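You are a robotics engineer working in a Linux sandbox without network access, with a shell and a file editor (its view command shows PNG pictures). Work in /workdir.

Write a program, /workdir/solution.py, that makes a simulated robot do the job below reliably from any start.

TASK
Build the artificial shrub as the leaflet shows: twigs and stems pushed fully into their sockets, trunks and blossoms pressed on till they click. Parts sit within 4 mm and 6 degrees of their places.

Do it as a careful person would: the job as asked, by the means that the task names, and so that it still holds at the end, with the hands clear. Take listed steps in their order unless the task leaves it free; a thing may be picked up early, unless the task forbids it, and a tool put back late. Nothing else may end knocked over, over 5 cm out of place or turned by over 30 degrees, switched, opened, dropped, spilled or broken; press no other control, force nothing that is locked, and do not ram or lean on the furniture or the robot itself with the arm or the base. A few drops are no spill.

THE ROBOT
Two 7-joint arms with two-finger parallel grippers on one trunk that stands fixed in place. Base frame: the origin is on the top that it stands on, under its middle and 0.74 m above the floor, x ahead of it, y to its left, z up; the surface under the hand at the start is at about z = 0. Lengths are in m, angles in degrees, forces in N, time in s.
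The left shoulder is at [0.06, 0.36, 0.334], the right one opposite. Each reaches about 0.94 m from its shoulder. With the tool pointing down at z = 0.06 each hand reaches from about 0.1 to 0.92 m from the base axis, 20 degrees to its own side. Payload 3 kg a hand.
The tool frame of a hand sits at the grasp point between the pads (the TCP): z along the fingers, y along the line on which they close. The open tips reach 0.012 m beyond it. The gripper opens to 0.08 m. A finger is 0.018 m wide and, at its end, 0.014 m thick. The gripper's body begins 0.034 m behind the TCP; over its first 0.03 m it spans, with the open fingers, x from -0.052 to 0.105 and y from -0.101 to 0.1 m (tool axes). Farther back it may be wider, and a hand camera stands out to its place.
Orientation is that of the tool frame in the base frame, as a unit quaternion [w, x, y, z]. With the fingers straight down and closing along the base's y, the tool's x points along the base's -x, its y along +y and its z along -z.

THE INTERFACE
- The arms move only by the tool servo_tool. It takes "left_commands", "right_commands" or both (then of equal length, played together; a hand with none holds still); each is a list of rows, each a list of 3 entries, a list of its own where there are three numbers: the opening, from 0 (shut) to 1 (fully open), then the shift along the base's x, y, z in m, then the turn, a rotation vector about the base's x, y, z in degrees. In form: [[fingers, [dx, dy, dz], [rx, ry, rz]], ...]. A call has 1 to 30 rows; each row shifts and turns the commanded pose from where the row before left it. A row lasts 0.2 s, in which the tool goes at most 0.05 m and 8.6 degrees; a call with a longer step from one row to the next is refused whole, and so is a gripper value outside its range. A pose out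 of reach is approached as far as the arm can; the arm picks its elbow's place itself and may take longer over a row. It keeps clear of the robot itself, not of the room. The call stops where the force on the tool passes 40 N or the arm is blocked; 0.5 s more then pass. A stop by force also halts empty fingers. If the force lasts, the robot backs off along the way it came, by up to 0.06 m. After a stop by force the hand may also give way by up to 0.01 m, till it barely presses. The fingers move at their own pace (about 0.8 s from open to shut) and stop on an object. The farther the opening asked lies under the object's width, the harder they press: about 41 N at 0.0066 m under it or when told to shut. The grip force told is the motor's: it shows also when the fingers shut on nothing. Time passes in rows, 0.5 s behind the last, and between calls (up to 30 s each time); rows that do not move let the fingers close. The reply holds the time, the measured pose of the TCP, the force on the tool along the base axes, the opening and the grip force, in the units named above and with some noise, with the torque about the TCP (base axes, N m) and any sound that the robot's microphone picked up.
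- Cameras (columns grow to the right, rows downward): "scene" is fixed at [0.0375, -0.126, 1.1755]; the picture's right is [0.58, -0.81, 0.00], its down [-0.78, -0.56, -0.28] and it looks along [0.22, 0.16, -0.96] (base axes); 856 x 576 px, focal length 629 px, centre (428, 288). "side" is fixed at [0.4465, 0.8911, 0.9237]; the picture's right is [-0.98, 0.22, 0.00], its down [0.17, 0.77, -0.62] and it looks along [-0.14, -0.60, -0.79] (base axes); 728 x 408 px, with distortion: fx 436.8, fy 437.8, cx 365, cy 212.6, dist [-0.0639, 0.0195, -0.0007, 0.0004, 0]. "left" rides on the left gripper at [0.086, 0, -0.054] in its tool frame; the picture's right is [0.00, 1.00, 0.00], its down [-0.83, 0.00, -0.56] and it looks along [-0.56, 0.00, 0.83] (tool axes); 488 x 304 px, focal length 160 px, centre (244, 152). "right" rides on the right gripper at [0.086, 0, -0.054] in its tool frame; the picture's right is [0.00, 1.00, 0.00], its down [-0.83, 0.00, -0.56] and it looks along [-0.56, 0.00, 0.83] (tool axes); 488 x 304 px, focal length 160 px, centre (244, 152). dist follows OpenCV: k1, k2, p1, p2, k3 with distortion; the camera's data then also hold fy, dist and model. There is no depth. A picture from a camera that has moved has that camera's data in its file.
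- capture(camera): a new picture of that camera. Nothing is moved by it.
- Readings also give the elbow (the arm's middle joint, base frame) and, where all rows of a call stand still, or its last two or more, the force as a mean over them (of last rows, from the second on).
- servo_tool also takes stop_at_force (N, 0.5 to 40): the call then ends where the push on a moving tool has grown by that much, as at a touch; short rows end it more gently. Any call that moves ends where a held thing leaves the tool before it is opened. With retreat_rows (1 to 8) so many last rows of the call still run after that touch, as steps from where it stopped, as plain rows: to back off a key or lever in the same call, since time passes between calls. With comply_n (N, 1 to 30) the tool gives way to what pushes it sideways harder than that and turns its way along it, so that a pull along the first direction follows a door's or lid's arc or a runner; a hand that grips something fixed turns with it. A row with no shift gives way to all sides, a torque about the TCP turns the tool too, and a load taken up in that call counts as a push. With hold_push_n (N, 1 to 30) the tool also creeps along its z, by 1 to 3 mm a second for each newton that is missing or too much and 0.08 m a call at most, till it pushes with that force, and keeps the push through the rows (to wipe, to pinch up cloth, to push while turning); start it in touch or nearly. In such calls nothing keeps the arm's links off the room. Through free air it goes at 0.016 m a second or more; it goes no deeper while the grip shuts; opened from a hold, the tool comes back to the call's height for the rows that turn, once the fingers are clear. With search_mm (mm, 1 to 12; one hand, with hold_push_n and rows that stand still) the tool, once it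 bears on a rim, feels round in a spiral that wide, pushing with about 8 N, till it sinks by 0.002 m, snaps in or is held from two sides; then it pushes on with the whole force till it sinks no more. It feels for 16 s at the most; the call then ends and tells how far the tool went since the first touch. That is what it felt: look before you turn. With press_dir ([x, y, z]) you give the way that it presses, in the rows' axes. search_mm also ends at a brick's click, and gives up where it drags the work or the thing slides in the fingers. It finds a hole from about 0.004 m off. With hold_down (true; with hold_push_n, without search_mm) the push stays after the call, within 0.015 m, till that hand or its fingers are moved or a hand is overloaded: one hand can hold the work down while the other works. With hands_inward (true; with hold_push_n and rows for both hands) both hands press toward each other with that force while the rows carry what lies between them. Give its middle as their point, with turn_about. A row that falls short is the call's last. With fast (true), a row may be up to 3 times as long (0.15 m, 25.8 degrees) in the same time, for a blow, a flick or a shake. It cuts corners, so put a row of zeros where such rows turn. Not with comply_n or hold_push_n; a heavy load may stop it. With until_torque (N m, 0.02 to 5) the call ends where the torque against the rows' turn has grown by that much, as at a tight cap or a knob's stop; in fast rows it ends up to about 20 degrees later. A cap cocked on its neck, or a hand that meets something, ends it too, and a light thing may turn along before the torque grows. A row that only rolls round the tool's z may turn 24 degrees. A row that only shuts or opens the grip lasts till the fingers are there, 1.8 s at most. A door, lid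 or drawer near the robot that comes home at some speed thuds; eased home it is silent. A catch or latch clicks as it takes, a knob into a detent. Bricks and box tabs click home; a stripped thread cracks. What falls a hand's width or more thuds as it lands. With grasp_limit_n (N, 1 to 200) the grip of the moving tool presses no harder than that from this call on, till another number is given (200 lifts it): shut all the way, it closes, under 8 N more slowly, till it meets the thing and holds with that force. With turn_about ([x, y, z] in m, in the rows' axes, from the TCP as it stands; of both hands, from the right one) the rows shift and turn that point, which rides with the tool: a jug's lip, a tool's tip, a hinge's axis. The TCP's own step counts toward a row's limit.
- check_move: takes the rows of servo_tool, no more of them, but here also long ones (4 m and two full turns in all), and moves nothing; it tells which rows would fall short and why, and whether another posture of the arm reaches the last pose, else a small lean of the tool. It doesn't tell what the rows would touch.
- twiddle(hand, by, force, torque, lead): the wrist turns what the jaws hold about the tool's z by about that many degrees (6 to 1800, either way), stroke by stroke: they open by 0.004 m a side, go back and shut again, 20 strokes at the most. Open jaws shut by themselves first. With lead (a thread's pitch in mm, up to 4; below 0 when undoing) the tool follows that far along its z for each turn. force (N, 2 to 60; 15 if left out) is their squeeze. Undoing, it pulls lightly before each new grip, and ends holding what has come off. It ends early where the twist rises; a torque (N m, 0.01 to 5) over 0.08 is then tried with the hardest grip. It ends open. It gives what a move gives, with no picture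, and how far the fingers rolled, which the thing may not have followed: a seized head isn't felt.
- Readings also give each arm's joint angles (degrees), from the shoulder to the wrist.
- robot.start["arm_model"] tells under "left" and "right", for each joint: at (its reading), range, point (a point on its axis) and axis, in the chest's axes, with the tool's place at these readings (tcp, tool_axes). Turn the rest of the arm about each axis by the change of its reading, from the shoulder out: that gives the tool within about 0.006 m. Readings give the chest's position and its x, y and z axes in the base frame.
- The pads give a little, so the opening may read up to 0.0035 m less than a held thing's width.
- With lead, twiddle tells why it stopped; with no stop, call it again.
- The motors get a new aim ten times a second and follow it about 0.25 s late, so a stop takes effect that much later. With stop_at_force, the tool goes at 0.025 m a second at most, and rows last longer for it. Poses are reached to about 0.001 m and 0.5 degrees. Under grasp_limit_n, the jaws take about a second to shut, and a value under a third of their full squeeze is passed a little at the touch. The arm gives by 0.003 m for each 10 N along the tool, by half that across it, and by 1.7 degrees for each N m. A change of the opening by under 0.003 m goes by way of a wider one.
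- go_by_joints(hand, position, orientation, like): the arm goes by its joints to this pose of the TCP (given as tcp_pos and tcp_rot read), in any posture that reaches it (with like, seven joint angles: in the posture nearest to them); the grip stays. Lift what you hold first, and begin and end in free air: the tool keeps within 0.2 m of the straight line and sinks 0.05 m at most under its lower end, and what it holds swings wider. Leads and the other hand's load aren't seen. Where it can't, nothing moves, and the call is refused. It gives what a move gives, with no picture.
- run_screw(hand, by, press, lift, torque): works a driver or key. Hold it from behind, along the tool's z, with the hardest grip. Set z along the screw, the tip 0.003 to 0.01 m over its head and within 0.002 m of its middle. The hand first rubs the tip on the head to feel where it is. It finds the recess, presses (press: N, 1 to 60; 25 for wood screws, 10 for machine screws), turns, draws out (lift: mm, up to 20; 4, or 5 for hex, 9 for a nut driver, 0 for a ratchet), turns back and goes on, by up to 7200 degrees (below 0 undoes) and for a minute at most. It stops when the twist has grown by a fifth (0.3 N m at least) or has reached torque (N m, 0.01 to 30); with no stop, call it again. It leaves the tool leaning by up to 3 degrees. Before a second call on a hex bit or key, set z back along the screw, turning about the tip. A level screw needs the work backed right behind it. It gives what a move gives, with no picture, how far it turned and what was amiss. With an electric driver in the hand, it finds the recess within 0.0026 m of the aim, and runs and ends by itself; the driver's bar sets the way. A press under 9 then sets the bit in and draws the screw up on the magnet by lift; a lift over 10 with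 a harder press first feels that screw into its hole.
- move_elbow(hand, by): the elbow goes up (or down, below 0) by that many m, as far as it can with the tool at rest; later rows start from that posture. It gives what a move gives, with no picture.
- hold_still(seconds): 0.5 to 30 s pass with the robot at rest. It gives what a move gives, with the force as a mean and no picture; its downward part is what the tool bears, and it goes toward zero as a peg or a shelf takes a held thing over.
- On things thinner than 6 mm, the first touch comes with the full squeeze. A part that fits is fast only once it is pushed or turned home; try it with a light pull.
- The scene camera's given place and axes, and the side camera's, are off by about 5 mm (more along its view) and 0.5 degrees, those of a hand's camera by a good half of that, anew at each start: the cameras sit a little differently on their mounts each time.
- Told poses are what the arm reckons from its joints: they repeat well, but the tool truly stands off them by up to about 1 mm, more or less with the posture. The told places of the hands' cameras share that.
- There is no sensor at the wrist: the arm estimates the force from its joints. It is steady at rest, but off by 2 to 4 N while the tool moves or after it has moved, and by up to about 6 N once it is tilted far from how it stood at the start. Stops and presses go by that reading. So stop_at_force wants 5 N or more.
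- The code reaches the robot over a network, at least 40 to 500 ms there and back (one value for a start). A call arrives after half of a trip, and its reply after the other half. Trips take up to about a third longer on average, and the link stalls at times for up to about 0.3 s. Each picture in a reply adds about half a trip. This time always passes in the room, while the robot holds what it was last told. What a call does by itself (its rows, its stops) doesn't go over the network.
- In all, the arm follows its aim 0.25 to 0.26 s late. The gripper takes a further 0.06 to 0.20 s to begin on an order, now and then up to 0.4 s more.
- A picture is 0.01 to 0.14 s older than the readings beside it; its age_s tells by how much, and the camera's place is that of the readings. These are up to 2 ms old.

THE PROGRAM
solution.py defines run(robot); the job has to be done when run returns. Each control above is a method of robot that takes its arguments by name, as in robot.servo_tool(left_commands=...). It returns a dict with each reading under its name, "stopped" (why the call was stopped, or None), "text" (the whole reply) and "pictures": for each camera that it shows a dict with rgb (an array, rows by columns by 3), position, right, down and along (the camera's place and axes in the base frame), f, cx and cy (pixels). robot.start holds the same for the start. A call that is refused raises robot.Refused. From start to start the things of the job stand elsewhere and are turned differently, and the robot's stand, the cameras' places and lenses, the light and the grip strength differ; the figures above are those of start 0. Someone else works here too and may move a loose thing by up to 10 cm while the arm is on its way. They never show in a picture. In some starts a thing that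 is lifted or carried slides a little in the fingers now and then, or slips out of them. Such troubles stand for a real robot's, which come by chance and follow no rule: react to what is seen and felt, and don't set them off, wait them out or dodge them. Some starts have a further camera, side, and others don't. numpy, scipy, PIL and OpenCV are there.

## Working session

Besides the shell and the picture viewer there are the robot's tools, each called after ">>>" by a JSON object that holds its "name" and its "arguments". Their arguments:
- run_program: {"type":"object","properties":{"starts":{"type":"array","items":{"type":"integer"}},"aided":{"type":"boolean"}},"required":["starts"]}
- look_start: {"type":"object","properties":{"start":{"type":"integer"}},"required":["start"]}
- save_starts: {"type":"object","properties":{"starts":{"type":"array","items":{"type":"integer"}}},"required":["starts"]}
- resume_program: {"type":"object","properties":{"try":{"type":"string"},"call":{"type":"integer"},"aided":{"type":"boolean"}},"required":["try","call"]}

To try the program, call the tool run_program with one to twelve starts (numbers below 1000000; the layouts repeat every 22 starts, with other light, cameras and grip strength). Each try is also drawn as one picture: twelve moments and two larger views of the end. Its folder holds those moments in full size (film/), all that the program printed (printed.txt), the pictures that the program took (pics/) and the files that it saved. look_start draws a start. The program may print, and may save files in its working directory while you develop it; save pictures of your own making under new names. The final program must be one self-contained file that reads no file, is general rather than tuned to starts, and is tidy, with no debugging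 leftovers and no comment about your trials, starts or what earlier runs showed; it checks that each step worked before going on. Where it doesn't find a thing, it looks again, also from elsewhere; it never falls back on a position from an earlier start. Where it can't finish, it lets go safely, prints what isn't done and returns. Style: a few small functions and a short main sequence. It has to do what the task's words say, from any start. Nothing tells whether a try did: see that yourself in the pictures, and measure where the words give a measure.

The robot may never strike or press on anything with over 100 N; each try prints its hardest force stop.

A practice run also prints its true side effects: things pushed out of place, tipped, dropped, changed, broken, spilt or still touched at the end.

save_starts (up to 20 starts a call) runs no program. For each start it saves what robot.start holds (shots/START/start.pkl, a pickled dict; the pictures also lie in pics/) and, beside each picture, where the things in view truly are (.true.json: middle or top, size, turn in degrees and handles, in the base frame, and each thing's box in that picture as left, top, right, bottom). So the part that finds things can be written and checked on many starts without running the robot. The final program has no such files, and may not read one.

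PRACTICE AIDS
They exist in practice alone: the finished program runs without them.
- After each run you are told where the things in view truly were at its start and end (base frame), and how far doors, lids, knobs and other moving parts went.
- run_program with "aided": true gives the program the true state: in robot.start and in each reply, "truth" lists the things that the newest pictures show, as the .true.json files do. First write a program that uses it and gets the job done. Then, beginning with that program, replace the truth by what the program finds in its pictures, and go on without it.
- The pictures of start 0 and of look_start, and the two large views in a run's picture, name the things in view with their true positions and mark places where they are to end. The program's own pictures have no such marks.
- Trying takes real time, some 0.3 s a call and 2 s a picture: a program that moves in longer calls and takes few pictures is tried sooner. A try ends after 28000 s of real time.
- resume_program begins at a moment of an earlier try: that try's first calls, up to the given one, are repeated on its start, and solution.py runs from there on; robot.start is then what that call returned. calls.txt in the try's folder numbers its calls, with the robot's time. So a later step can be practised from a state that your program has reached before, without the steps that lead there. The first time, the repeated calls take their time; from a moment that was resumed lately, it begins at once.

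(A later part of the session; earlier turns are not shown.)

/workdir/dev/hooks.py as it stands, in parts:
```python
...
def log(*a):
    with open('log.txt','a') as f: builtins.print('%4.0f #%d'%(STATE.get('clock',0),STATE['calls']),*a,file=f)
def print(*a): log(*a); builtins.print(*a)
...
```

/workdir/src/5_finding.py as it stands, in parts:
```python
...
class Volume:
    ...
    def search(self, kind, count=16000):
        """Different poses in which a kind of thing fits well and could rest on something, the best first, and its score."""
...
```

```bash
cd /workdir && echo == 105; awk '/PICK blossom/{p=1} p' runs/073_start105/log.txt | grep -v "settle\|  seat \|   push" | cut -c1-140 | head -100
```

```text
== 105
 527 #451 PICK blossom [ 0.287 -0.36  -0.   ] left tilt -15 h 19 cost 0.5 [0.  0.8 0.6]
 540 #459   width 0.0441 F [-0.7 -3.6  2.3]
 542 #462   in hand [ 0.4  0.1 -0.5  0.3 -0.5 -0.7] 0.45 -> 0.46
 551 #467   in hand [-2.9 -1.7  5.2 -6.6 -2.3 -1.7] 0.09 -> 0.34
 551 #467   measured 0.55 [-0.7  3.3 33.5] tilt 7.2 grip [-0.   0.  -0.  -0.1 -0.3 -0.1]
 553 #469   measured 0.52 [-0.6 -0.4 21.5] tilt 0.4 grip [-0.1 -0.   0.  -0.1 -0.1 -0.2]
 554 #471   measured 0.53 [ 0.2 -0.6 13.3] tilt 0.2 grip [-0.  -0.   0.  -0.2 -0.  -0.3]
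 558 #474   ended at 8.9 True
 559 #476   in hand [-1.9  0.2  1.4 -4.7  2.8 -4.4] 0.27 -> 0.40
 559 #476   measured 0.58 [-2.8  0.5 11.8] tilt 7.0 grip [-0.  -0.   0.  -0.1  0.4 -0.4]
 562 #479   ended at 6.9 True
 563 #481   in hand [ 1.6  0.2 -1.5 -4.7  7.6  0.7] 0.37 -> 0.44
 563 #481   measured 0.59 [-1.4 -0.2 13.6] tilt 0.8 grip [-0.  -0.  -0.   0.  -0.2 -0. ]
 567 #485   ended at 5.7 True
 568 #487   in hand [ 0.3 -0.1 -0.3 -1.8  1.6 -1.2] 0.40 -> 0.41
 568 #487   measured 0.59 [-0.7  1.3 14.1] tilt 0.3 grip [-0.  -0.  -0.  -0.1  0.5 -0.4]
 572 #491   ended at 6.0 True
 573 #493   in hand [ 0.9 -0.  -0.7 -1.9  1.7 -1.2] 0.38 -> 0.40
 573 #493   measured 0.59 [ 0.6  0.2 13.9] tilt 0.3 grip [-0.   0.  -0.  -0.1  0.3 -0.4]
 577 #497   ended at 6.0 True
 578 #499   in hand [ 0.1 -0.  -0.2 -1.9  1.5 -0.9] 0.40 -> 0.43
 578 #499   measured 0.59 [-1.6  0.7 14.2] tilt 0.1 grip [-0.1  0.  -0.  -0.2  0.6 -0.6]
 582 #503   ended at 6.0 True
 583 #505   in hand [ 0.4 -0.1 -0.3 -1.5  1.6 -1.6] 0.40 -> 0.43
 583 #505   measured 0.57 [-0.3  1.3 14.4] tilt 0.4 grip [-0.  -0.  -0.  -0.2  0.4 -0.5]
 587 #509   ended at 6.1 True
 588 #511   in hand [ 1.  -0.  -0.7 -1.   1.5 -0.8] 0.37 -> 0.36
 588 #511   measured 0.58 [-0.4  1.4 14.3] tilt 0.4 grip [ 0.   0.   0.  -0.1  0.7 -0.5]
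 592 #515   ended at 5.9 True
 593 #517   in hand [ 0.4  0.  -0.4 -2.4  2.3 -0.9] 0.39 -> 0.41
 593 #517   measured 0.60 [-1.  -0.3 13.6] tilt 0.4 grip [-0.   0.  -0.  -0.   0.1 -0.1]
 597 #521   ended at 5.6 True
 598 #523   in hand [ 0.5  0.  -0.3 -1.8  1.4 -1.1] 0.40 -> 0.40
 598 #523   measured 0.58 [-0.1  2.3 14. ] tilt 0.3 grip [-0.   0.  -0.  -0.   0.2 -0.2]
 602 #527   ended at 6.1 True
 603 #529   in hand [ 0.6 -0.  -0.3 -1.5  0.2 -1.8] 0.39 -> 0.40
 603 #529   measured 0.60 [ 0.5 -0.  13.7] tilt 0.1 grip [-0.   0.1  0.  -0.2  0.1 -0.4]
 607 #533   ended at 6.1 True
 608 #535   in hand [ 0.6  0.  -0.4 -1.6  1.1 -1.7] 0.38 -> 0.39
 608 #535   measured 0.58 [-1.5  2.1 13.8] tilt 0.1 grip [-0.   0.  -0.  -0.1  0.3 -0.4]
 612 #539   ended at 6.0 True
 613 #541   in hand [ 0.4 -0.1 -0.3 -1.3  0.6 -1.5] 0.38 -> 0.38
 613 #541   measured 0.58 [-1.7 -0.2 14.5] tilt 0.3 grip [-0.   0.  -0.  -0.1  0.2 -0.3]
 617 #545   ended at 5.7 True
 618 #547   in hand [ 0.7  0.1 -0.5 -1.3  0.8 -1.1] 0.42 -> 0.39
 620 #548 Setback: the blossom does not go home.
 620 #549 ASIDE blossom [[-0.0, -0.0, 1.0], [0.57, 0.18, 0.0]] 12
 626 #551 off left [ 101.  -39. -135.  119.   22.  166.  -60.] [ 127.  -29. -158.  117.   -0.  169.  -98.]
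 626 #551 refused [ 127.2  -29.4 -158.3  116.8   -0.5  169.1  -98.2] [ 74.  29. -67. 112.  25.  82. -74.]
 628 #552 refused [  96.6    1.  -107.6  114.4   13.1  123.4  -85.4] [ 66.  38. -52. 112.  29.  69. -70.]
 686 #601 SURVEY 2 16 views
 686 #601 CHECKPOINT 12 call 601
 686 #601 PICK blossom [ 0.571  0.187 -0.   ] left tilt -15 h 19 cost 0.3 [0.  0.8 0.6]
 719 #611   width 0.0445 F [ 0.7 -1.2  0.4]
 722 #614   in hand [ 0.7  0.5 -0.7  1.   0.7 -0.9] 0.37 -> 0.39
 728 #620   in hand [ 1.9  0.2 -1.2 -0.2  0.8 -1.2] 0.38 -> 0.45
 728 #620   measured 0.56 [ 1.   0.4 39.4] tilt 1.3 grip [ 0.   0.1 -0.1 -0.1 -0.9 -0.1]
 730 #622   measured 0.57 [-0.5 -0.6 21.1] tilt 0.7 grip [-0.1  0.2 -0.3 -0.2 -0.1  0. ]
 730 #624   measured 0.58 [ 0.3  0.1 13.5] tilt 0.1 grip [-0.2  0.2 -0.3 -0.2 -0.1  0.5]
 737 #631       reply servo_tool heard: snap
 737 #631   ended at -0.4 True
 739 #634   seated 0.49 [ 0.5 -0.  -0.1 -0.1  0.8 -3.8]
 739 #634 CHECKPOINT 13 call 634
 739 #634 PICK blossom [ 0.275 -0.013  0.   ] left tilt 15 h 19 cost 0.3 [0. 0. 1.]
 755 #644   width 0.0445 F [ 1.8 -1.5  1.1]
 757 #647   in hand [ 1.2  0.2 -1.  -0.4  0.9  0.3] 0.58 -> 0.60
 762 #651   in hand [ 1.5  0.3 -1.2 -1.4 -1.   0.3] 0.44 -> 0.49
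 762 #651   measured 0.59 [-0.1 -0.6 39.9] tilt 1.2 grip [ 0.1  0.1  0.  -0.3 -0.1  0.3]
 764 #653   measured 0.59 [-0.1  0.4 21.8] tilt 0.5 grip [ 0.1  0.1 -0.  -0.5 -0.5  0.6]
 765 #655   measured 0.60 [-0.1 -0.  13. ] tilt 0.4 grip [ 0.1  0.1 -0.1 -0.5 -0.8  0.7]
 771 #662       reply servo_tool heard: snap
 771 #662   ended at 0.0 True
 774 #665   seated 0.51 [ 0.   0.1 -0.2 -0.6  0.5 -2.5]
 774 #665 CHECKPOINT 14 call 665
 774 #665 PICK blossom [ 0.065 -0.227  0.   ] left tilt 30 h 23 cost 1.2 [ 0.  -0.8  0.6]
 787 #674   width 0.0443 F [-0.3 -1.6 -1. ]
 789 #677   in hand [-1.2  0.6  0.9  0.3 -0.7  0. ] 0.51 -> 0.57
 793 #680   in hand [-0.9  0.5  0.7 -0.3 -0.4  0. ] 0.48 -> 0.52
 793 #680   measured 0.65 [ 0.3  0.5 40.7] tilt 0.8 grip [-0.1  0.1 -0.  -0.3 -0.3  0.3]
 794 #682   measured 0.65 [ 0.2  0.6 21.1] tilt 0.1 grip [-0.1  0.2 -0.  -0.4 -0.3  0.3]
 795 #684   measured 0.65 [ 0.  -0.5 12.7] tilt 0.2 grip [-0.2  0.3  0.  -0.4 -0.3  0.2]
 801 #690       reply servo_tool heard: snap
 801 #690   ended at -0.1 True
 803 #693   seated 0.63 [ 0.  -0.1  0.5 -0.8 -0.1  2.1]
 858 #739 SURVEY 3 16 views
 886 #741 The shrub is built.
```

```bash
cd /workdir && cat dev/show.py dev/hooks.py; ls runs/073_start105 | grep -v "^ck\|^sv" | tr '\n' ' ' | cut -c1-3000
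```

```text
# python3 dev/show.py RUN out cols scale name1 name2 ...  (names: pics/NNN prefix numbers or v-files)
import sys,glob,cv2,numpy as np
exec(open('/workdir/dev/mont.py').read())
run,out,cols,s=sys.argv[1],sys.argv[2],int(sys.argv[3]),float(sys.argv[4]); ims=[]
for n in sys.argv[5:]:
    for f in sorted(glob.glob(f'/workdir/runs/{run}/{n}*.jpg') if n[0]=='v' else glob.glob(f'/workdir/runs/{run}/pics/{n}*.png')):
        im=cv2.imread(f)
        if n[0]!='v': im=(255*(im/255.)**.6).astype(np.uint8)
        im=cv2.resize(im,None,fx=s,fy=s,interpolation=cv2.INTER_CUBIC); cv2.putText(im,f.split('/')[-1][:-4],(2,12),0,.45,(255,255,255),1); ims.append(im)
mont(ims,cols,out)
# ---- development hooks
import os, io, base64, zlib
KIND2={**KIND,**{k:k for k in('twig block','stem block','trunk block','leaflet')}}
STATE={'n':0,'truth':[],'calls':0,'ck':0}
class Counter:
    def __init__(s,robot): s.r=robot; s.start=robot.start; s.Refused=robot.Refused
    def __getattr__(s,name):
        f=getattr(s.r,name)
        def g(**k):
            rep=f(**k); STATE['calls']+=1; STATE['clock']=rep.get('clock',STATE.get('clock',0))
            t=extra_text(rep)
            if name!='capture' and 'left_joint angles' in rep:
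                with open('moves.txt','a') as fo: builtins.print(STATE['calls'],name,k.get('hand') or [x for x in k if 'commands' in x][:1],rep['left_joint angles'],rep['right_joint angles'],rep['left_tcp_pos'],rep['right_tcp_pos'],rep['left_grip_width'],rep['right_grip_width'],file=fo)
            if name!='capture' and name!='check_move' and ('heard' in t or rep.get('stopped') or 'reach' in t): log('      reply',name,t[:200])
            return rep
        return g
def keep(cell,view,reply):
    view.truth=reply.get('truth',[]); STATE['truth']=view.truth; STATE['last']=view; STATE['n']+=1; view.n=STATE['n']
def true_of(thing,truth):
    c=thing.at()[:3,3]+thing.at()[:3,2]*HEIGHT.get(thing.kind,0)/2
    t=min((t for t in truth if KIND2.get(t['name'])==thing.kind),key=lambda t:np.linalg.norm(t['centre']-c),default=None)
    return '' if not t else '%s err %s tilt %.0f/%d'%(thing.kind,((c-t['centre'])*1000).round(1),angle(thing.at()[:3,2],Z),t['tilt'])
def overlay2(v,wanted,things,centre,half=50,k=4):
    c=v.project(centre)[0]; o=np.round(np.clip(c,0,v.size)-half); M=np.array([[k,0,-k*(o[0]-.5)-.5],[0,k,-k*(o[1]-.5)-.5]])
    im=cv2.warpAffine((255*(v.image[...,::-1]/255)**.55).astype(np.uint8),M,(2*half*k,)*2,flags=cv2.INTER_CUBIC)
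    for th,col,ol in v.outlines(wanted,things):
        for p in v.project(carry(th.at(v),ol[:,:3]))[0]: cv2.circle(im,tuple(((p-o)*k).astype(int)),1,(255,255,0) if th is wanted[0] else (0,255,255),-1)
    return im
def check(cell,thing,tag,views=None,host=None):
    views=(views or [STATE['last']])[-2:]; truth=[t for v in views for t in v.truth]
    if truth: log('      ',tag,true_of(thing,truth),'|',true_of(host,truth) if host else '')
    ims=[overlay2(v,[thing]+([host] if host else []),cell.things,thing.at(v)[:3,3]+thing.at(v)[:3,2]*(.012 if host else HEIGHT[thing.kind]/2),*((50,4) if host else(100,2))) for v in views]
    cv2.imwrite('v%03d_%s.jpg'%(STATE['n'],thing.kind),np.hstack(ims))
def state_of(cell):
    grips=[a.grip for a in cell.arms]
    ix=lambda p:None if p is None else ('arm',grips.index(p)) if p in grips else cell.things.index(p)
    return dict(things=[(t.kind,t.local,ix(t.parent),t.sunk,t.seat and [i for i,s in enumerate(JOINTS[t.kind][1]) if s is t.seat.local][0],t.home,t.moves) for t in cell.things],cleared=cell.cleared,
        arms=[(a.camera.local,a.grey,a.opening) for a in cell.arms],model=cell.robot.start['arm_model'],chest=cell.robot.start['chest position'],calls=STATE['calls'],n=STATE['n'],ck=STATE['ck'],joints=[a.joints for a in cell.arms])
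def checkpoint(cell):
    STATE['ck']+=1; pickle.dump(state_of(cell),open('ck%02d.pkl'%STATE['ck'],'wb')); log('CHECKPOINT',STATE['ck'],'call',STATE['calls'])
    if STATE['ck']==1: log('things',len(cell.things),'missing',cell.missing(STOCK))
RESUME=None
def restore(robot):
    robot=Counter(robot)
    if not RESUME: return Cell(robot)
    return rebuild(robot,pickle.loads(zlib.decompress(base64.b64decode(RESUME))))
def rebuild(robot,S):
    pic=dict(position=[0,0,0],right=X,down=Y,along=Z)
    robot.start={**robot.start,'arm_model':S['model'],'chest position':S['chest'],'pictures':dict(left=pic,right=pic)}; cell=Cell(robot); STATE.update(calls=S['calls'],n=S['n'],ck=S['ck']-1)
    for a,(c,g,o) in zip(cell.arms,S['arms']): a.camera.local,a.grey,a.opening=c,g,o
    cell.things=[Thing(k,l) for k,l,*_ in S['things']]
    cell.cleared=S['cleared']; cell.survey=lambda:delattr(cell,'survey')
    for t,(k,l,p,sunk,seat,home,moves) in zip(cell.things,S['things']):
        t.parent=None if p is None else cell.arms[p[1]].grip if isinstance(p,tuple) else cell.things[p]; t.sunk,t.home,t.moves=sunk,home,moves
        if isinstance(p,tuple): cell.arms[p[1]].load=t
        if seat is not None: t.seat=Frame(JOINTS[k][1][seat],t.parent)
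    return cell
import builtins
def log(*a):
    with open('log.txt','a') as f: builtins.print('%4.0f #%d'%(STATE.get('clock',0),STATE['calls']),*a,file=f)
def print(*a): log(*a); builtins.print(*a)
def dump_views(cell,views,name):
    V=[dict(png=cv2.imencode('.png',v.image.astype(np.uint8))[1],arm=v.arm.name,f=v.focal,c=v.centre,balls=v.balls,tools={a.name:p for a,(p,s) in v.tools.items()},truth=v.truth) for v in views]
    pickle.dump((state_of(cell),V),open(name,'wb'))
_fly=Cell.fly_over
def _fly2(s):
    _fly(s); STATE['sv']=STATE.get('sv',0)+1; dump_views(s,s.views,'sv%02d.pkl'%STATE['sv']); log('SURVEY',STATE['sv'],len(s.views),'views')
Cell.fly_over=_fly2
calls.txt film film.png log.txt moves.txt pics printed.txt solution.py v023_ring.jpg v024_ring.jpg v025_ring.jpg v026_ring.jpg v027_ring.jpg v028_ring.jpg v029_ring.jpg v030_lower.jpg v031_lower.jpg v032_lower.jpg v033_lower.jpg v034_lower.jpg v035_lower.jpg v036_lower.jpg v037_lower.jpg v038_twig.jpg v039_twig.jpg v040_twig.jpg v041_twig.jpg v042_twig.jpg v043_twig.jpg v044_twig.jpg v045_twig.jpg v046_twig.jpg v047_twig.jpg v048_twig.jpg v049_twig.jpg v050_twig.jpg v051_twig.jpg v052_twig.jpg v053_twig.jpg v054_twig.jpg v055_twig.jpg v056_twig.jpg v057_twig.jpg v058_twig.jpg v059_twig.jpg v060_twig.jpg v061_twig.jpg v062_twig.jpg v063_twig.jpg v064_twig.jpg v065_twig.jpg v066_upper.jpg v067_upper.jpg v068_upper.jpg v069_upper.jpg v070_upper.jpg v071_upper.jpg v072_upper.jpg v073_stem.jpg v074_stem.jpg v075_stem.jpg v076_stem.jpg v077_stem.jpg v078_stem.jpg v079_stem.jpg v080_stem.jpg v081_stem.jpg v082_stem.jpg v083_stem.jpg v084_stem.jpg v085_stem.jpg v086_stem.jpg v087_stem.jpg v088_stem.jpg v089_stem.jpg v090_stem.jpg v091_stem.jpg v092_stem.jpg v093_stem.jpg v094_blossom.jpg v095_blossom.jpg v096_blossom.jpg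 v097_blossom.jpg v098_blossom.jpg v099_blossom.jpg v100_blossom.jpg v101_blossom.jpg v102_blossom.jpg v103_blossom.jpg v104_blossom.jpg v105_blossom.jpg v106_blossom.jpg v107_blossom.jpg v108_blossom.jpg v109_blossom.jpg v110_blossom.jpg v111_blossom.jpg v112_blossom.jpg v113_blossom.jpg v130_blossom.jpg v131_blossom.jpg v132_blossom.jpg v133_blossom.jpg v134_blossom.jpg v135_blossom.jpg v136_blossom.jpg v137_blossom.jpg v138_blossom.jpg v139_blossom.jpg v140_blossom.jpg v141_blossom.jpg v142_blossom.jpg v143_blossom.jpg v144_blossom.jpg v145_blossom.jpg v146_blossom.jpg v147_blossom.jpg v148_blossom.jpg v149_blossom.jpg v150_blossom.jpg 
```

```bash
cd /workdir && cat src/4_vision.py
```

```text
# ---------------------------------------------------------------- seeing

# Shares of a thing's outline that have to lie on edges in the pictures.
FAINT, PLAIN, FAIR, CLEAR = 0.15, 0.3, 0.4, 0.55


def ramp(value, low, high):
    return np.clip((value - low) / (high - low), 0, 1)


def sample(image, pixels):
    pixels = np.asarray(pixels, np.float32) - 0.5
    return cv2.remap(np.float32(image), pixels[..., 0], pixels[..., 1], cv2.INTER_LINEAR, borderMode=cv2.BORDER_REPLICATE)


def overlaps(pixels, window):
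    return ((pixels.max(-2) > window[0]) & (pixels.min(-2) < window[1])).all(-1)


class View:
    """A picture of a hand's camera, with where the robot was when it was taken."""

    def __init__(self, picture, arm, arms):
        self.arm, self.focal = arm, picture['f']
        self.centre = np.array([picture['cx'], picture['cy']])
        self.tools, self.camera = {a: (a.pose, a.slack) for a in arms}, arm.camera
        self.image = picture['rgb']
        self.size = np.array(self.image.shape[1::-1])
        self.balls = np.vstack([POLE] + [a.all_balls(a.joints) for a in arms])
        self.colours = None

    def logs(self):
        return np.log(cv2.GaussianBlur(np.float32(self.image), (0, 0), 0.6) + 6)

    def project(self, points):
        """Pixels and depths of points."""
        local = carry(inverse(self.camera.at(self)), points)
        return self.centre + self.focal * local[..., :2] / np.maximum(local[..., 2:], 0.005), local[..., 2]

    def inside(self, pixels, depth):
        return (depth > 0.02) & (pixels > 3).all(-1) & (pixels < self.size - 3).all(-1)

    def table_logs(self):
        """The colours seen where the middle of the table lies."""
        pixels, depth = self.project(np.mgrid[0.15:0.5:0.01, -0.45:0.45:0.01, 0:1].reshape(3, -1).T)
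        return self.logs()[tuple(pixels[self.inside(pixels, depth)].astype(int).T[::-1])]

    def colour(self, name):
        """How much each pixel looks like this colour, judged against the grey of the table."""
        if self.colours is None:
            red, green, blue = np.moveaxis(self.logs() - self.arm.grey, 2, 0)
            u, v, light = red - green, blue - green, (red + green + blue) / 3
            warm = ramp(np.minimum(u, -v), 0.04, 0.13)
            green, pink, brown = ramp(-u - 0.35 * v, 0.08, 0.24), ramp(u + v, 0.2, 0.45), warm * ramp(u - 0.2 * light, 0.16, 0.27)
            colours = {'green': green, 'pink': pink, 'warm': warm, 'grey': 1 - np.max([green, pink, warm], axis=0),
                       'bark': brown - 0.7 * cv2.morphologyEx(brown, cv2.MORPH_OPEN, np.ones((25, 25))),
                       'yellow': ramp(-v, 0.2, 0.5), 'black': ramp(light, -0.3, -2.5),
                       'ink': ramp(cv2.medianBlur(np.uint8(light * 50 + 190), 15) - (light * 50 + 190), 1, 8)}
            self.colours = {key: np.uint8(255 * value) for key, value in colours.items()}
        return self.colours[name] / np.float32(255)

    def robot_pieces(self, window):
        """The outlines of the balls that stand for the robot."""
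        rays, radii = self.balls[:, :3] - self.camera.at(self)[:3, 3], self.balls[:, 3] + 0.002
        distance = np.linalg.norm(rays, axis=1)
        side = np.cross(rays, (0.3, 0.5, 0.8))
        axes = np.stack([side, np.cross(rays / distance[:, None], side)], 1) / np.linalg.norm(side, axis=1)[:, None, None]
        widths = radii / np.sqrt(np.maximum(1 - (radii / distance) ** 2, 0.1))
        pixels, depth = self.project(self.balls[:, None, :3] + CIRCLE @ axes * widths[:, None, None])
        shown = overlaps(pixels, window) & (depth.max(1) > 0.02) & (distance > np.maximum(radii, 0.035))
        return [(distance[i], None, 'hand' if distance[i] < 0.14 else 'arm', None, cv2.convexHull(np.float32(pixels[i]))[:, 0])
                for i in np.flatnonzero(shown)]

    def draw(self, things, window=None):
        """The pieces of the things from far to near, and a double-size map of which one each pixel shows."""
        window = (0, self.size) if window is None else window
        pieces, eye = self.robot_pieces(window), self.camera.at(self)[:3, 3]
        for thing in things:
            points = carry(thing.at(self), CORNERS[thing.kind])
            pixels, depth = self.project(points)
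            if not overlaps(pixels, window):
                continue
            distance = np.linalg.norm(points - eye, axis=1)
            for (colour, corners), end in zip(SHAPES[thing.kind], ENDS[thing.kind]):
                own = np.s_[end - len(corners):end]
                if depth[own].min() > 0.012 and corners[:, 2].max() > thing.sunk:
                    hull = cv2.convexHull(pixels[own].astype(np.float32), returnPoints=False)[:, 0]
                    far = distance[own].mean() if thing.kind in PARTS else distance[own].max()
                    pieces.append((far, thing, colour, corners[hull], pixels[own][hull]))
        pieces.sort(key=lambda piece: -piece[0])
        labels = np.full(2 * self.size[::-1], -1, np.int16)
        for i, piece in enumerate(pieces):
            cv2.fillConvexPoly(labels, np.round(piece[4] * 16 - 4).astype(np.int32), i, shift=3)
        return pieces, labels

    def outlines(self, wanted, things):
        """For each wanted thing, its visible outline: points in its frame, normals in the picture, and colours."""
        pixels, depth = self.project(np.vstack([carry(thing.at(self), CORNERS[thing.kind]) for thing in wanted]))
        pixels = pixels[self.inside(pixels, depth)]
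        if not len(pixels):
            return []
        pieces, labels = self.draw(things, (pixels.min(0) - 9, pixels.max(0) + 9))
        colours = np.array([piece[2] for piece in pieces] + ['table'])
        found = {}
        for i, (_, thing, colour, corners, pixels) in enumerate(pieces):
            if thing not in wanted:
                continue
            sides = np.roll(pixels, -1, 0) - pixels
            lengths = np.linalg.norm(sides, axis=1) + 1e-9
            at = np.interp(np.arange(0.7, lengths.sum(), 1.5), np.r_[0, lengths.cumsum()], np.arange(len(sides) + 1))
            side, part = at.astype(int), at[:, None] % 1
            points = corners[side] + part * (np.roll(corners, -1, 0) - corners)[side]
            normals = (sides[:, ::-1] * (1, -1) / lengths[:, None])[side]
            where, depth = self.project(carry(thing.at(self), points))
            shown = self.inside(where, depth)
            within, beyond, farther = (labels[tuple(((where + d * normals) * 2 * shown[:, None]).astype(int).T[::-1])]
                                       for d in (-0.7, 0.7, 1.8))
            shown &= (colours[within] == colour) & (beyond < i)
            for label in (beyond, farther):
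                shown &= (colours[label] != colour) & (colours[label] != 'hand')
            found.setdefault((thing, colour), []).append(np.c_[points, normals][shown])
        return [(thing, colour, np.vstack(rows)) for (thing, colour), rows in found.items() if sum(map(len, rows))]

    def edges(self, pixels, normals, colour, reach):
        """How far along each normal the edge of a patch of this colour lies, and how plain it is."""
        offsets = np.arange(-reach - 2, reach + 2.1, 0.5)
        lines = pixels[:, None] + offsets[:, None] * normals[:, None]
        aside = 0.7 * normals[:, None, ::-1] * (1, -1)
        values = np.mean(np.split(sample(self.image, np.vstack([lines + aside, lines - aside])), 2), axis=0)
        alike = sample(self.colour('warm' if colour in ('brown', 'wood') else colour), lines)
        step = values[:, 5:-3] - values[:, 3:-5]
        contrast = np.linalg.norm(step, axis=2)
        score = contrast / (values[:, :-8] + values[:, 8:] + 50).mean(2)
        score *= (0.15 + alike[:, 1:-7]) * (1.3 - alike[:, 7:-1]) * np.exp(-0.5 * (offsets[4:-4] / reach) ** 2)
        if colour in ('brown', 'green', 'black'):
            score *= np.where(step.sum(2) > 0, 1, 0.3)
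        peak = (contrast[:, 1:-1] >= contrast[:, :-2]) & (contrast[:, 1:-1] > contrast[:, 2:])
        score = score[:, 1:-1] * peak
        row, best = np.arange(len(score)), score.argmax(1)
        before, top, after = (contrast[row, best + k] for k in range(3))
        fraction = np.clip((before - after) / (before - 2 * top + after - 1e-6) / 2, -0.5, 0.5)
        return offsets[5:-5][best] + fraction / 2, ramp(score[row, best], 0.02, 0.16)


def fit(views, wanted, things, free, reaches=(6, 4, 3, 2, 2), with_slack=True):
    """Move the free frames till the outlines of the wanted things lie on the edges in the views.

    free gives, for each frame, how far it may be off along and about its own axes, in mm and degrees.
    Returns the share of the outline that has an edge on it.
    """
    slacks = {slack: (0.5, 0.1) for view in views for _, slack in view.tools.values() if with_slack}
    free = {**slacks, **free}
    spread = np.concatenate([np.r_[np.ones(3) * mm / 1000, np.ones(3) * np.radians(deg)] for mm, deg in free.values()])
    slots = {frame: np.s_[6 * i:6 * i + 6] for i, frame in enumerate(free)}
    moved = np.concatenate([np.zeros(6) if f.home is None else twist_of(inverse(f.home) @ f.local) for f in free]) / spread
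    for reach in reaches:
        rows, misses, weights = [np.empty((0, len(spread)))], [[]], [[]]
        for view in views:
            eye = view.camera.at(view)
            for thing, colour, outline in view.outlines(wanted, things):
                points, normals = carry(thing.at(view), outline[:, :3]), outline[:, 3:]
                pixels, depth = view.project(points)
                miss, weight = view.edges(pixels, normals, colour, reach)
                slope = np.c_[normals * view.focal, -(normals * (pixels - view.centre)).sum(1)] / depth[:, None] @ eye[:3, :3].T
                row = np.zeros((len(points), len(spread)))
                for sign, start in ((1, thing), (-1, view.camera)):
                    for frame, pose in start.chain(view):
                        if frame in slots:
                            row[:, slots[frame]] += sign * np.hstack([slope @ pose[:3, :3],
                                                                      np.cross(points - pose[:3, 3], slope) @ pose[:3, :3]])
                rows.append(row * spread)
                misses.append(miss)
                weights.append(weight)
        rows, misses, weights = np.vstack(rows), np.concatenate(misses), np.concatenate(weights)
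        step = np.zeros(len(spread))
        for width in (2, 1, 0.5, 0.35):
            weighted = rows.T * weights / (1 + ((misses - rows @ step) / (width * reach)) ** 2) ** 2
            normal = weighted @ rows + np.eye(len(spread))
            step = np.linalg.solve(normal, weighted @ misses - moved)
        moved += step
        for frame, slot in slots.items():
            twist = (step * spread)[slot]
            frame.local = frame.local @ shift(*twist[:3]) @ turn(twist[3:], np.degrees(1))
    return (weights * (np.abs(misses - rows @ step) < 0.9)).sum() / (len(weights) + 20)


def settle(views, thing, things, guesses=(), spread=(4, 6), enough=CLEAR):
    """Fit a thing from its own pose, and while that is poor from each guess and from around the best.

    Returns the share of its outline that the views bear out.
    """
    def attempt(local):
        thing.local = local
        return fit(views, thing.with_riders(things), things, {thing: spread}, (4, 3, 2), with_slack=False), thing.local

    def best():
        return max(tried, key=lambda result: result[0] + 0.05 * (result is tried[0]))

    tried = [attempt(thing.local)]
    tried += (attempt(guess) for guess in guesses if best()[0] < enough)
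    middle = shift(*CLOUDS[thing.kind].mean(0))
    for scale in np.linspace(0, 1, 4):
        if 0.1 < best()[0] < CLEAR:
            move, spin = RANDOM.normal(0, scale, (2, 3))
            tried.append(attempt(best()[1] @ middle @ shift(*move * spread[0] / 2000) @ turn(spin, spread[1]) @ inverse(middle)))
    log('    settle', thing.kind, np.round([t[0] for t in tried], 2))  #dbg
    share, thing.local = best()
    return share


def spins_of(thing):
    """The poses that a twig or stem would have if it were turned about its axis."""
    return [thing.local @ turn(Z, spin) for spin in (20, -20, 40, -40, 60, -60, 80, -80) if thing.kind in LEAFY]
```

```bash
cd /workdir && python3 dev/show.py 073_start105 tmp/a.png 2 0.9 v096 v098 v099 v101 v104 v111 v135 v141
```

```text
(no output)
```

View /workdir/tmp/a.png

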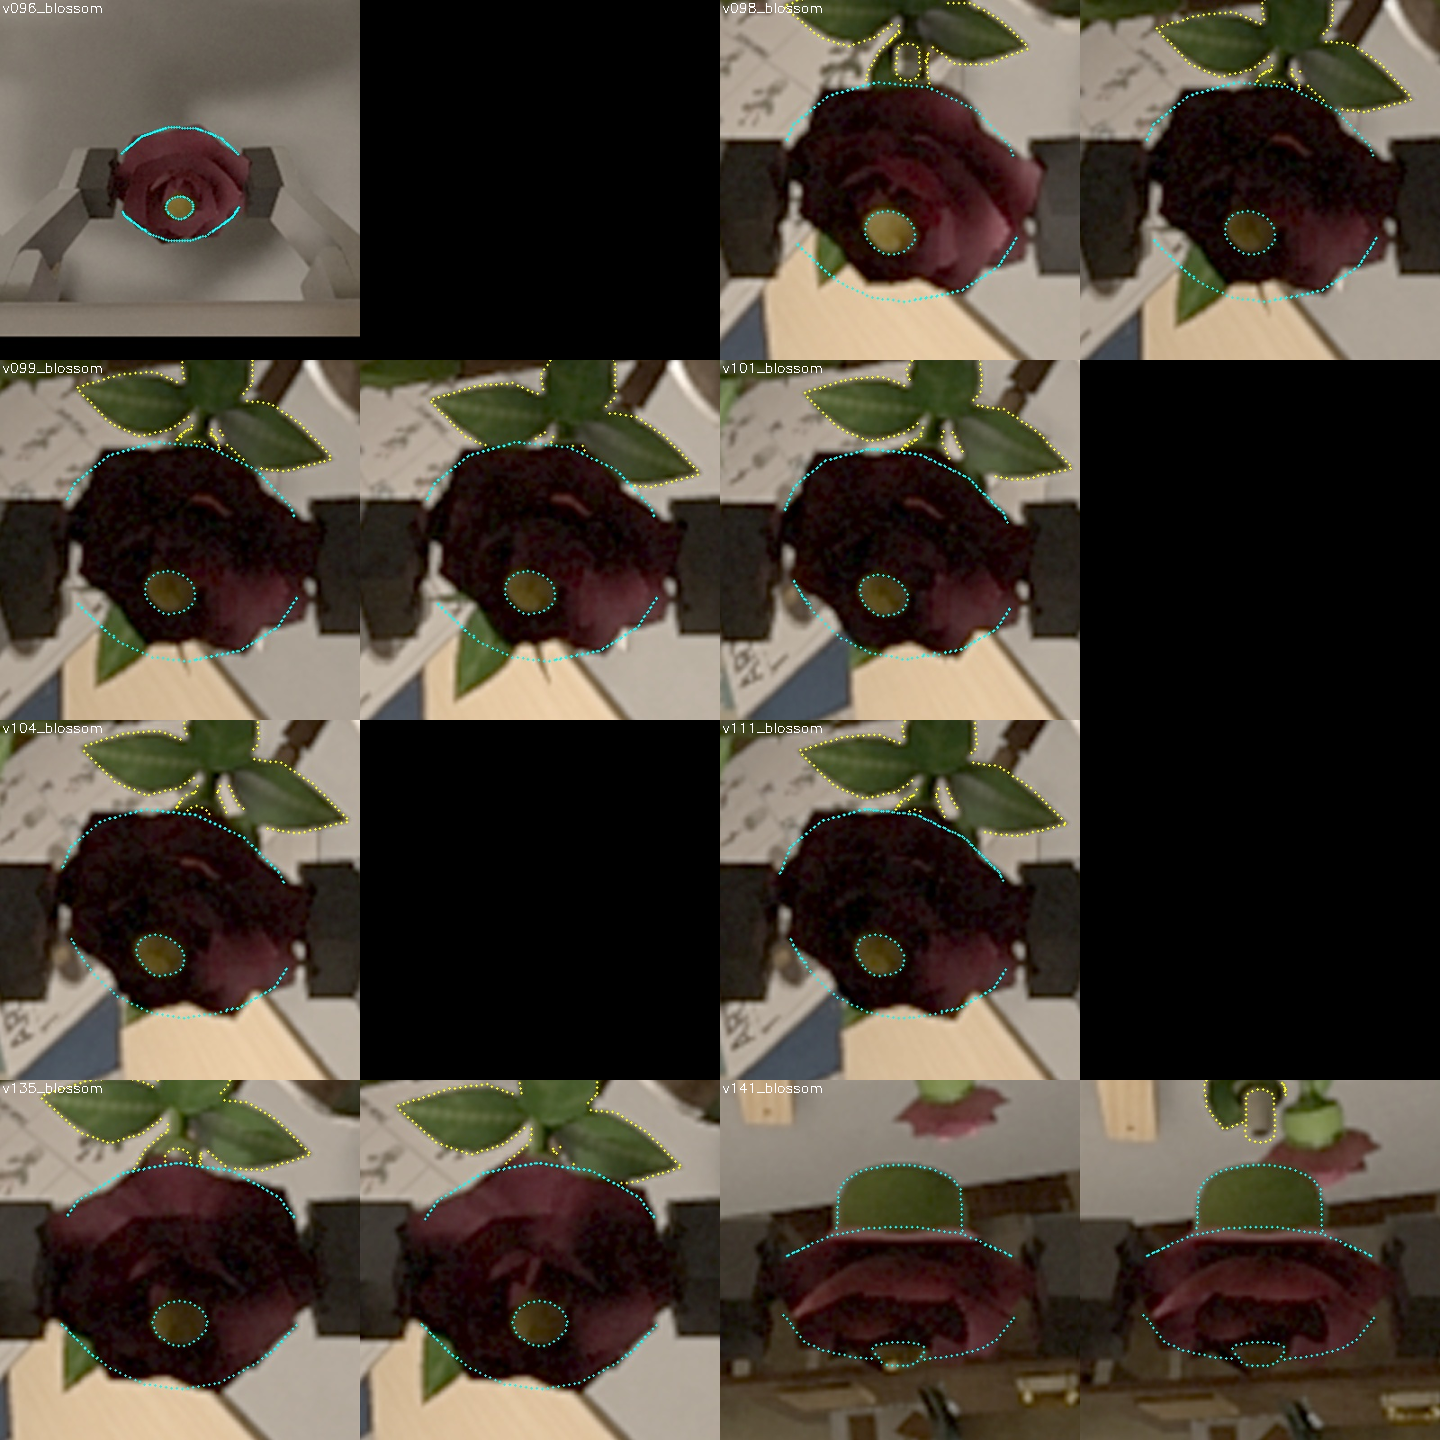

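```bash
cd /workdir && cat dev/st4.py; cat > dev/st5.py <<'E'
import re,sys,glob,numpy as np
rows=[]
for f in sorted(sum([glob.glob(f'runs/{r}*/log.txt') for r in sys.argv[1:]],[])):
    kind=None;first=True
    for l in open(f):
        m=re.search(r'PICK (\w+) \[(.*?)\] (\w+) tilt (-?\d+) h (-?\d+)',l)
        if m: kind,tilt,h=m.group(1),int(m.group(4)),int(m.group(5)); n=0; pushed=False
        if 'push to' in l: pushed=True
        m=re.search(r'#(\d+)   in hand \[(.*?)\] (\S+) -> (\S+)',l)
        if m:
            t=np.array(m.group(2).split(),float); u,s=float(m.group(3)),float(m.group(4)); n+=1
            if not pushed: rows.append((f.split('/')[1],int(m.group(1)),kind,tilt,h,n,t,u,s))
for r in rows:
    if r[8]>r[7]+0.1 and r[8]>0.3: print(*r)
print(len(rows))
b=[r for r in rows if r[2]=='blossom']
for tilt in sorted({r[3] for r in b}):
    x=[r for r in b if r[3]==tilt]; t=np.array([r[6] for r in x])
    print(tilt,len(x),'median',np.median(t,0).round(1),'mad',(1.48*np.median(abs(t-np.median(t,0)),0)).round(1),'unmoved',np.percentile([r[7] for r in x],[0,10,50]).round(2))
E
python3 dev/st5.py 073
```

```text
# in-hand corrections: python3 dev/st4.py RUNS...
import sys,re,glob,numpy as np
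np.set_printoptions(precision=1,suppress=True,linewidth=200)
D={}
for pat in sys.argv[1:]:
  for d in sorted(glob.glob('/workdir/runs/%s*'%pat)):
    cur=None;k=0;prev=''
    for l in open(d+'/log.txt'):
        if 'PICK' in l: cur=l.split('PICK ')[1].split()[0]; tilt=int(re.search(r'tilt (\S+)',l).group(1)); k=0
        if 'in hand' in l: D.setdefault(cur,[]).append((d.split('/')[-1][:3]+'_'+d.split('start')[1],l.split()[1],tilt,k,np.array(re.search(r'\[(.*)\]',l).group(1).split(),float),prev.split('[')[-1][:30].strip())); k+=1
        prev=l
for kind,R in D.items():
    A=np.array([r[4] for r in R]); big=[r for r in R if np.linalg.norm(r[4][:3])>2 or np.linalg.norm(r[4][3:])>3.4]
    print(kind,len(R),'median abs',np.median(abs(A),0),'accepted',len(big))
    for r in big[:14 if kind in('ring','blossom') else 40]: print('   ',*r)
R=D['blossom']
for t in sorted({r[2] for r in R}):
    A=np.array([r[4] for r in R if r[2]==t and r[3]==0]); print('blossom tilt',t,len(A),'mean',A.mean(0),'sd',A.std(0))
073_start101 554 blossom -15 19 1 [-0.4 -0.1 -0.6  1.6 -2.7 -3.6] 0.37 0.48
073_start104 566 blossom -15 19 2 [ -1.3  -0.7   4.6 -11.5  -1.3   0.6] 0.06 0.39
073_start105 467 blossom -15 19 2 [-2.9 -1.7  5.2 -6.6 -2.3 -1.7] 0.09 0.34
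073_start106 277 twig -15 133 2 [ 0.4  0.5 -2.  -1.9 -0.1  1.1] 0.43 0.73
073_start106 563 stem 30 81 1 [-4.6 -0.1  2.6 -0.5  4.4  0.6] 0.59 0.71
073_start106 699 blossom 30 19 1 [ 1.3 -0.2 -2.2  2.1 -4.1  0.9] 0.45 0.61
073_start85 489 blossom -15 19 1 [-1.   0.2 -0.2 -2.3 -2.   3.6] 0.4 0.51
073_start90 525 blossom -15 19 2 [ -1.7  -0.   -0.2   2.7  -2.9 -10.7] 0.38 0.5
073_start92 89 ring -15 18 2 [  1.9  -0.6  -0.3  -0.9 -28.7  -1.9] 0.0 0.39
073_start92 427 twig -15 145 1 [ 0.5 -0.  -0.1 -0.9  0.  -2.3] 0.51 0.68
073_start92 547 stem 15 81 2 [ 1.1  0.1 -1.1  3.3 -4.2 11.7] 0.26 0.64
073_start93 232 upper 0 70 1 [ 2.2 -0.2 11.5 -1.4 -0.3 12.3] 0.09 0.62
073_start97 327 twig -15 133 2 [ 0.6 -0.1 -0.2  0.8  1.2  0.2] 0.51 0.66
073_start97 613 blossom -15 19 1 [-0.7 -0.1 -0.5 -2.1 -2.4  3.5] 0.37 0.49
073_start98 154 twig -15 133 2 [ 0.5  0.1 -1.1 -1.4 -0.   0.2] 0.6 0.74
073_start98 520 blossom 15 19 2 [ 1.9  0.2 -2.   1.5  1.2 -0.7] 0.43 0.55
073_start98 567 blossom -15 19 2 [-2.  -0.1  0.4  0.2 -3.8  4.1] 0.39 0.54
073_start98 610 blossom 45 22 2 [  2.9  -0.6  -2.1  -1.7 -16.3   1.7] 0.31 0.42
343
-45 4 median [ 0.2 -0.2 -0.2 -0.2  0.6 -0.1] mad [0.7 0.1 0.6 1.  1.2 1. ] unmoved [0.25 0.27 0.32]
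-15 26 median [-0.   0.  -0.2  0.2 -1.2  1. ] mad [1.2 0.2 0.5 1.4 1.5 2.9] unmoved [0.06 0.33 0.4 ]
0 22 median [ 0.4  0.  -0.6 -0.5  0.6 -0.2] mad [0.7 0.3 0.4 1.3 0.6 1.5] unmoved [0.36 0.4  0.46]
15 20 median [ 0.9  0.2 -1.   0.5  0.4 -0.1] mad [0.6 0.2 0.4 1.  0.7 0.7] unmoved [0.35 0.43 0.48]
30 7 median [ 0.6 -0.1 -0.9  0.3 -1.4  0. ] mad [1.2 0.3 0.9 0.6 1.5 0.1] unmoved [0.45 0.46 0.48]
45 2 median [ 1.6 -0.4 -1.1 -1.4 -8.2  1. ] mad [ 1.9  0.2  1.5  0.5 12.1  1.1] unmoved [0.31 0.32 0.38]
```

```bash
cd /workdir && cat > dev/st6.py <<'E'
import re,sys,glob,collections
T=collections.defaultdict(list)
for f in sorted(sum([glob.glob(f'runs/{r}*/log.txt') for r in sys.argv[1:]],[])):
    cur=None
    for l in list(open(f))+['PICK end [0] x tilt 0 h 0 cost 0 None']:
        m=re.search(r'PICK (\w+) \[(.*?)\] (\w+) tilt (-?\d+) h (-?\d+) cost \S+ (.*)',l)
        if m:
            if cur and cur[3]: T[cur[0],cur[1]].append((cur[3],cur[4],f.split('/')[1][:3]+'_'+f.split('start')[1].split('/')[0]))
            cur=[m.group(1),int(m.group(4)),m.group(6),0,0]
        if cur and 'ended at' in l: cur[3]+=1
        if cur and 'rocked' in l: cur[4]=1
for k in sorted(T): print(k,len(T[k]),'more than one probe:',[(n,r,w) for n,r,w in T[k] if n>1 or r])
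E
python3 dev/st6.py 039 044 057 073
```

```text
('blossom', -45) 2 more than one probe: [(5, 0, '073_92')]
('blossom', -30) 4 more than one probe: []
('blossom', -15) 48 more than one probe: [(2, 0, '039_69'), (3, 0, '044_71'), (3, 0, '044_75'), (13, 0, '057_86'), (9, 1, '073_104'), (13, 0, '073_105'), (3, 0, '073_98')]
('blossom', 0) 32 more than one probe: [(1, 1, '073_104')]
('blossom', 15) 39 more than one probe: [(2, 0, '057_84'), (2, 0, '073_98')]
('blossom', 30) 12 more than one probe: [(3, 0, '039_62'), (3, 0, '057_83'), (7, 0, '057_84'), (3, 0, '073_93')]
('blossom', 45) 1 more than one probe: [(9, 1, '073_98')]
('lower', -60) 1 more than one probe: []
('lower', -45) 2 more than one probe: []
('lower', -30) 3 more than one probe: []
('lower', -15) 12 more than one probe: [(2, 0, '044_63'), (2, 0, '073_90')]
('lower', 0) 21 more than one probe: [(2, 0, '057_88'), (13, 0, '057_91'), (2, 0, '073_105')]
('lower', 15) 6 more than one probe: []
('lower', 30) 3 more than one probe: [(3, 0, '039_80')]
('lower', 45) 1 more than one probe: [(3, 0, '039_69')]
('ring', -15) 19 more than one probe: [(2, 0, '073_92')]
('ring', 0) 16 more than one probe: []
('ring', 15) 12 more than one probe: []
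('ring', 30) 1 more than one probe: []
('stem', -30) 2 more than one probe: []
('stem', -15) 42 more than one probe: [(3, 0, '044_100'), (3, 0, '073_93')]
('stem', 0) 57 more than one probe: []
('stem', 15) 28 more than one probe: [(2, 0, '057_87')]
('stem', 30) 6 more than one probe: [(3, 0, '039_62'), (3, 0, '073_106')]
('stem', 45) 3 more than one probe: []
('twig', -30) 3 more than one probe: []
('twig', -15) 81 more than one probe: [(2, 0, '057_82'), (2, 0, '073_92')]
('twig', 0) 67 more than one probe: []
('twig', 15) 37 more than one probe: []
('twig', 30) 2 more than one probe: []
('twig', 60) 1 more than one probe: []
('upper', -15) 14 more than one probe: []
('upper', 0) 22 more than one probe: []
('upper', 15) 8 more than one probe: []
('upper', 30) 2 more than one probe: []
```

```bash
cd /workdir && sed -n '345,367p' runs/073_start104/log.txt | cut -c1-150; sed -n '494,530p' runs/073_start104/log.txt | cut -c1-150; echo; awk '/PICK blossom/{p=1} p' runs/073_start92/log.txt | grep -v "settle\|  seat " | grep -A45 "tilt -45" | cut -c1-140 | head -60
```

```text
 723 #513 PICK blossom [0.568 0.252 0.   ] left tilt 0 h 19 cost 0.2 [ 0.  -0.8  0.6]
 742 #520     settle blossom [0.53 0.55 0.54 0.53 0.53]
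 745 #523     settle blossom [0.49 0.47 0.48 0.47 0.48]
 748 #524   width 0.0442 F [ 0.3 -0.7 -0.5]
 750 #527     settle blossom [0.51 0.51 0.52 0.5  0.52]
 750 #527   in hand [ 1.2  0.5 -0.8  0.4  0.2  1.4] 0.51 -> 0.51
 757 #532     settle blossom [0.55 0.54 0.55 0.55 0.54]
 757 #532   in hand [ 1.2  0.5 -0.9  0.2  0.7  2.7] 0.53 -> 0.55
 757 #532     settle planter [0.56]
 757 #532   measured 0.61 [ 1.4  0.8 40.4] tilt 0.5 grip [0.  0.2 0.  0.1 0.2 0.4]
 759 #534   measured 0.62 [-0.3  0.2 20.5] tilt 0.3 grip [ 0.   0.3 -0.   0.2  0.   0.7]
 760 #536   measured 0.60 [ 0.   0.2 13.2] tilt 0.2 grip [ 0.   0.3 -0.1  0.2 -0.   0.9]
 763 #538     push to 8.0 F 0.1 lag 0.0
 764 #539     push to 5.8 F 0.5 lag -0.2
 765 #540     push to 2.8 F 1.0 lag -0.2
 766 #541     push to 2.4 F 0.7 lag 0.8
 767 #542     push to 0.7 F 1.4 lag 0.7
 768 #543       reply servo_tool heard: snap
 768 #543     push to -0.6 F 1.3 lag 0.8
 768 #543   ended at -0.6 True
 770 #546     settle blossom [0.58]
 770 #546   seated 0.58 [ 0.1 -0.1  0.6 -0.8  1.7 -0.2]
 770 #546 CHECKPOINT 12 call 546
 991 #704 PICK blossom [0.47  0.136 0.   ] left tilt 0 h 19 cost -0.2 [0. 0. 1.]
1017 #710     settle blossom [0.49 0.49 0.5  0.5  0.5 ]
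1020 #713     settle blossom [0.48 0.47 0.47 0.46 0.46]
1022 #714   width 0.0442 F [ 0.7 -0.6 -0.7]
1025 #717     settle blossom [0.55 0.56 0.55 0.56 0.53]
1025 #717   in hand [ 0.3  0.6 -0.5 -1.6  1.3  1. ] 0.48 -> 0.55
1030 #720     settle blossom [0.49 0.51 0.48 0.46 0.46]
1030 #720   in hand [-0.2  0.5 -0.1 -1.5  1.6 -0. ] 0.43 -> 0.49
1030 #720     settle planter [0.65]
1030 #720   measured 0.63 [ 2.5 -1.4 39.3] tilt 0.2 grip [-0.1  0.2 -0.1 -0.2  1.1  0. ]
1032 #722   measured 0.60 [ 0.   0.2 20.5] tilt 2.2 grip [ 0.2 -0.   0.3 -0.7 -1.2 -0.1]
1034 #724   measured 0.61 [ 0.4  0.2 13.1] tilt 0.6 grip [ 0.3 -0.   0.5 -0.5 -1.3 -0.1]
1037 #726     push to 8.4 F -0.4 lag 0.4
1038 #727     push to 6.1 F -0.2 lag 0.1
1039 #728     push to 3.5 F 0.4 lag 0.5
1040 #729     push to 1.9 F 1.6 lag 0.4
1041 #730     push to 1.3 F 2.8 lag 1.3
1042 #731     push to 1.0 F 5.2 lag 2.5
1042 #732     push to 0.6 F 9.9 lag 3.6
1042 #732   ended at 0.6 True
1044 #734     rocked 2 [ 1.5 -0.7  4.4]
1046 #735     rocked 2 [ 0.5 -1.1  5.3]
1047 #736     rocked -2 [ 0.5 -1.3  4.2]
1048 #737     rocked -2 [ 1.6 -1.7  4.3]
1049 #738     rocked 4 [ 0.9 -1.3  3. ]
1050 #739     rocked 4 [-0.2 -1.9  2.4]
1051 #740     rocked -4 [ 1.9 -0.5  5.6]
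1052 #741       reply servo_tool heard: snap
1052 #741     rocked -4 [ 2.9 -1.4  1.9]
1055 #744     settle blossom [0.52 0.53 0.57]
1055 #744   seated 0.57 [-0.4 -0.2  0.3 -0.3 -0.  -3.6]
1114 #790 SURVEY 3 16 views
1114 #790     settle planter [0.48 0.48 0.48 0.48 0.48]
1114 #790     settle twig block [0.83]
1114 #790     settle trunk block [0.66]
1114 #790     settle stem block [0.7]
1114 #790     settle twig [0.44 0.43 0.44 0.18 0.15 0.16 0.16 0.11 0.17 0.44 0.44 0.44 0.44]

 888 #664 PICK blossom [ 0.188 -0.452  0.   ] right tilt -45 h 19 cost 3.1 [ 0. -0.  1.]
 904 #674   width 0.0445 F [ 2.5 -0.8 -0.6]
 906 #677   in hand [ 0.9 -0.2 -0.7 -0.2  0.2 -1.2] 0.31 -> 0.33
 906 #677 refused [ 50.9  60.4 -75.1 155.6  56.7  89.6 -40.7] [ 59.  -9. -58. 150.  17.  92.  -0.]
 915 #682   in hand [-0.1 -0.4  0.1  1.1  1.1 -0.3] 0.37 -> 0.39
 915 #682   measured 0.38 [ 2.4  2.4 39.7] tilt 1.5 grip [-0.  -0.3  0.   0.   0.5  0.1]
 917 #684   measured 0.41 [ 1.5  0.3 21.1] tilt 1.3 grip [-0.  -0.3  0.1  0.1  0.9  0. ]
 918 #686   measured 0.41 [ 0.5 -0.1 13.2] tilt 0.2 grip [ 0.  -0.2  0.1  0.   1.2 -0.5]
 921 #688     push to 8.3 F -0.1 lag 0.3
 922 #689     push to 7.9 F 2.9 lag 1.9
 922 #689   ended at 7.9 True
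 923 #691   in hand [ 0.2 -0.2  0.  -0.1  1.9 -1.1] 0.36 -> 0.39
 923 #691   measured 0.39 [-1.2 -1.6 14.5] tilt 0.7 grip [-0.  -0.2  0.1  0.   1.  -0.2]
 925 #693     push to 7.9 F 0.0 lag -0.1
 926 #694     push to 7.5 F 3.7 lag 1.5
 927 #695     push to 7.1 F 11.7 lag 4.1
 927 #695   ended at 7.1 True
 928 #697   in hand [ 0.8 -0.2 -0.2 -0.4  2.5 -1. ] 0.39 -> 0.41
 928 #697   measured 0.40 [ 0.6  0.8 14.4] tilt 0.3 grip [ 0.  -0.2  0.1 -0.1  1.  -0.4]
 930 #699     push to 8.0 F 0.3 lag 0.0
 931 #700     push to 7.8 F 5.2 lag 1.8
 931 #700   ended at 7.8 True
 932 #702   in hand [ 0.9 -0.4 -0.5  1.7  1.5 -0.7] 0.36 -> 0.44
 932 #702   measured 0.38 [ 1.  -2.5 14.1] tilt 0.4 grip [ 0.  -0.2  0.  -0.1  0.7 -0.4]
 935 #704     push to 8.2 F 1.2 lag 0.2
 936 #705     push to 7.8 F 5.4 lag 1.8
 936 #705   ended at 7.8 True
 937 #707   in hand [ 0.7 -0.3 -0.2  0.6  2.1 -1.2] 0.37 -> 0.41
 937 #707   measured 0.39 [-0.4 -0.5 13.9] tilt 0.1 grip [ 0.  -0.2  0.1  0.   0.9 -0.3]
 939 #709     push to 8.3 F -2.0 lag 0.3
 940 #710     push to 6.1 F -1.0 lag 0.1
 941 #711     push to 3.6 F -0.8 lag 0.6
 942 #712     push to 1.4 F -0.5 lag -0.1
 942 #713     push to 0.6 F -0.6 lag 0.6
 943 #714       reply servo_tool heard: snap
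 943 #714     push to -0.7 F -0.3 lag 0.8
 943 #714   ended at -0.7 True
 946 #717   seated 0.43 [-0.2 -1.   0.6  4.2  0.2  1.7]
1001 #761 SURVEY 3 16 views
1018 #763 The shrub is built.
```

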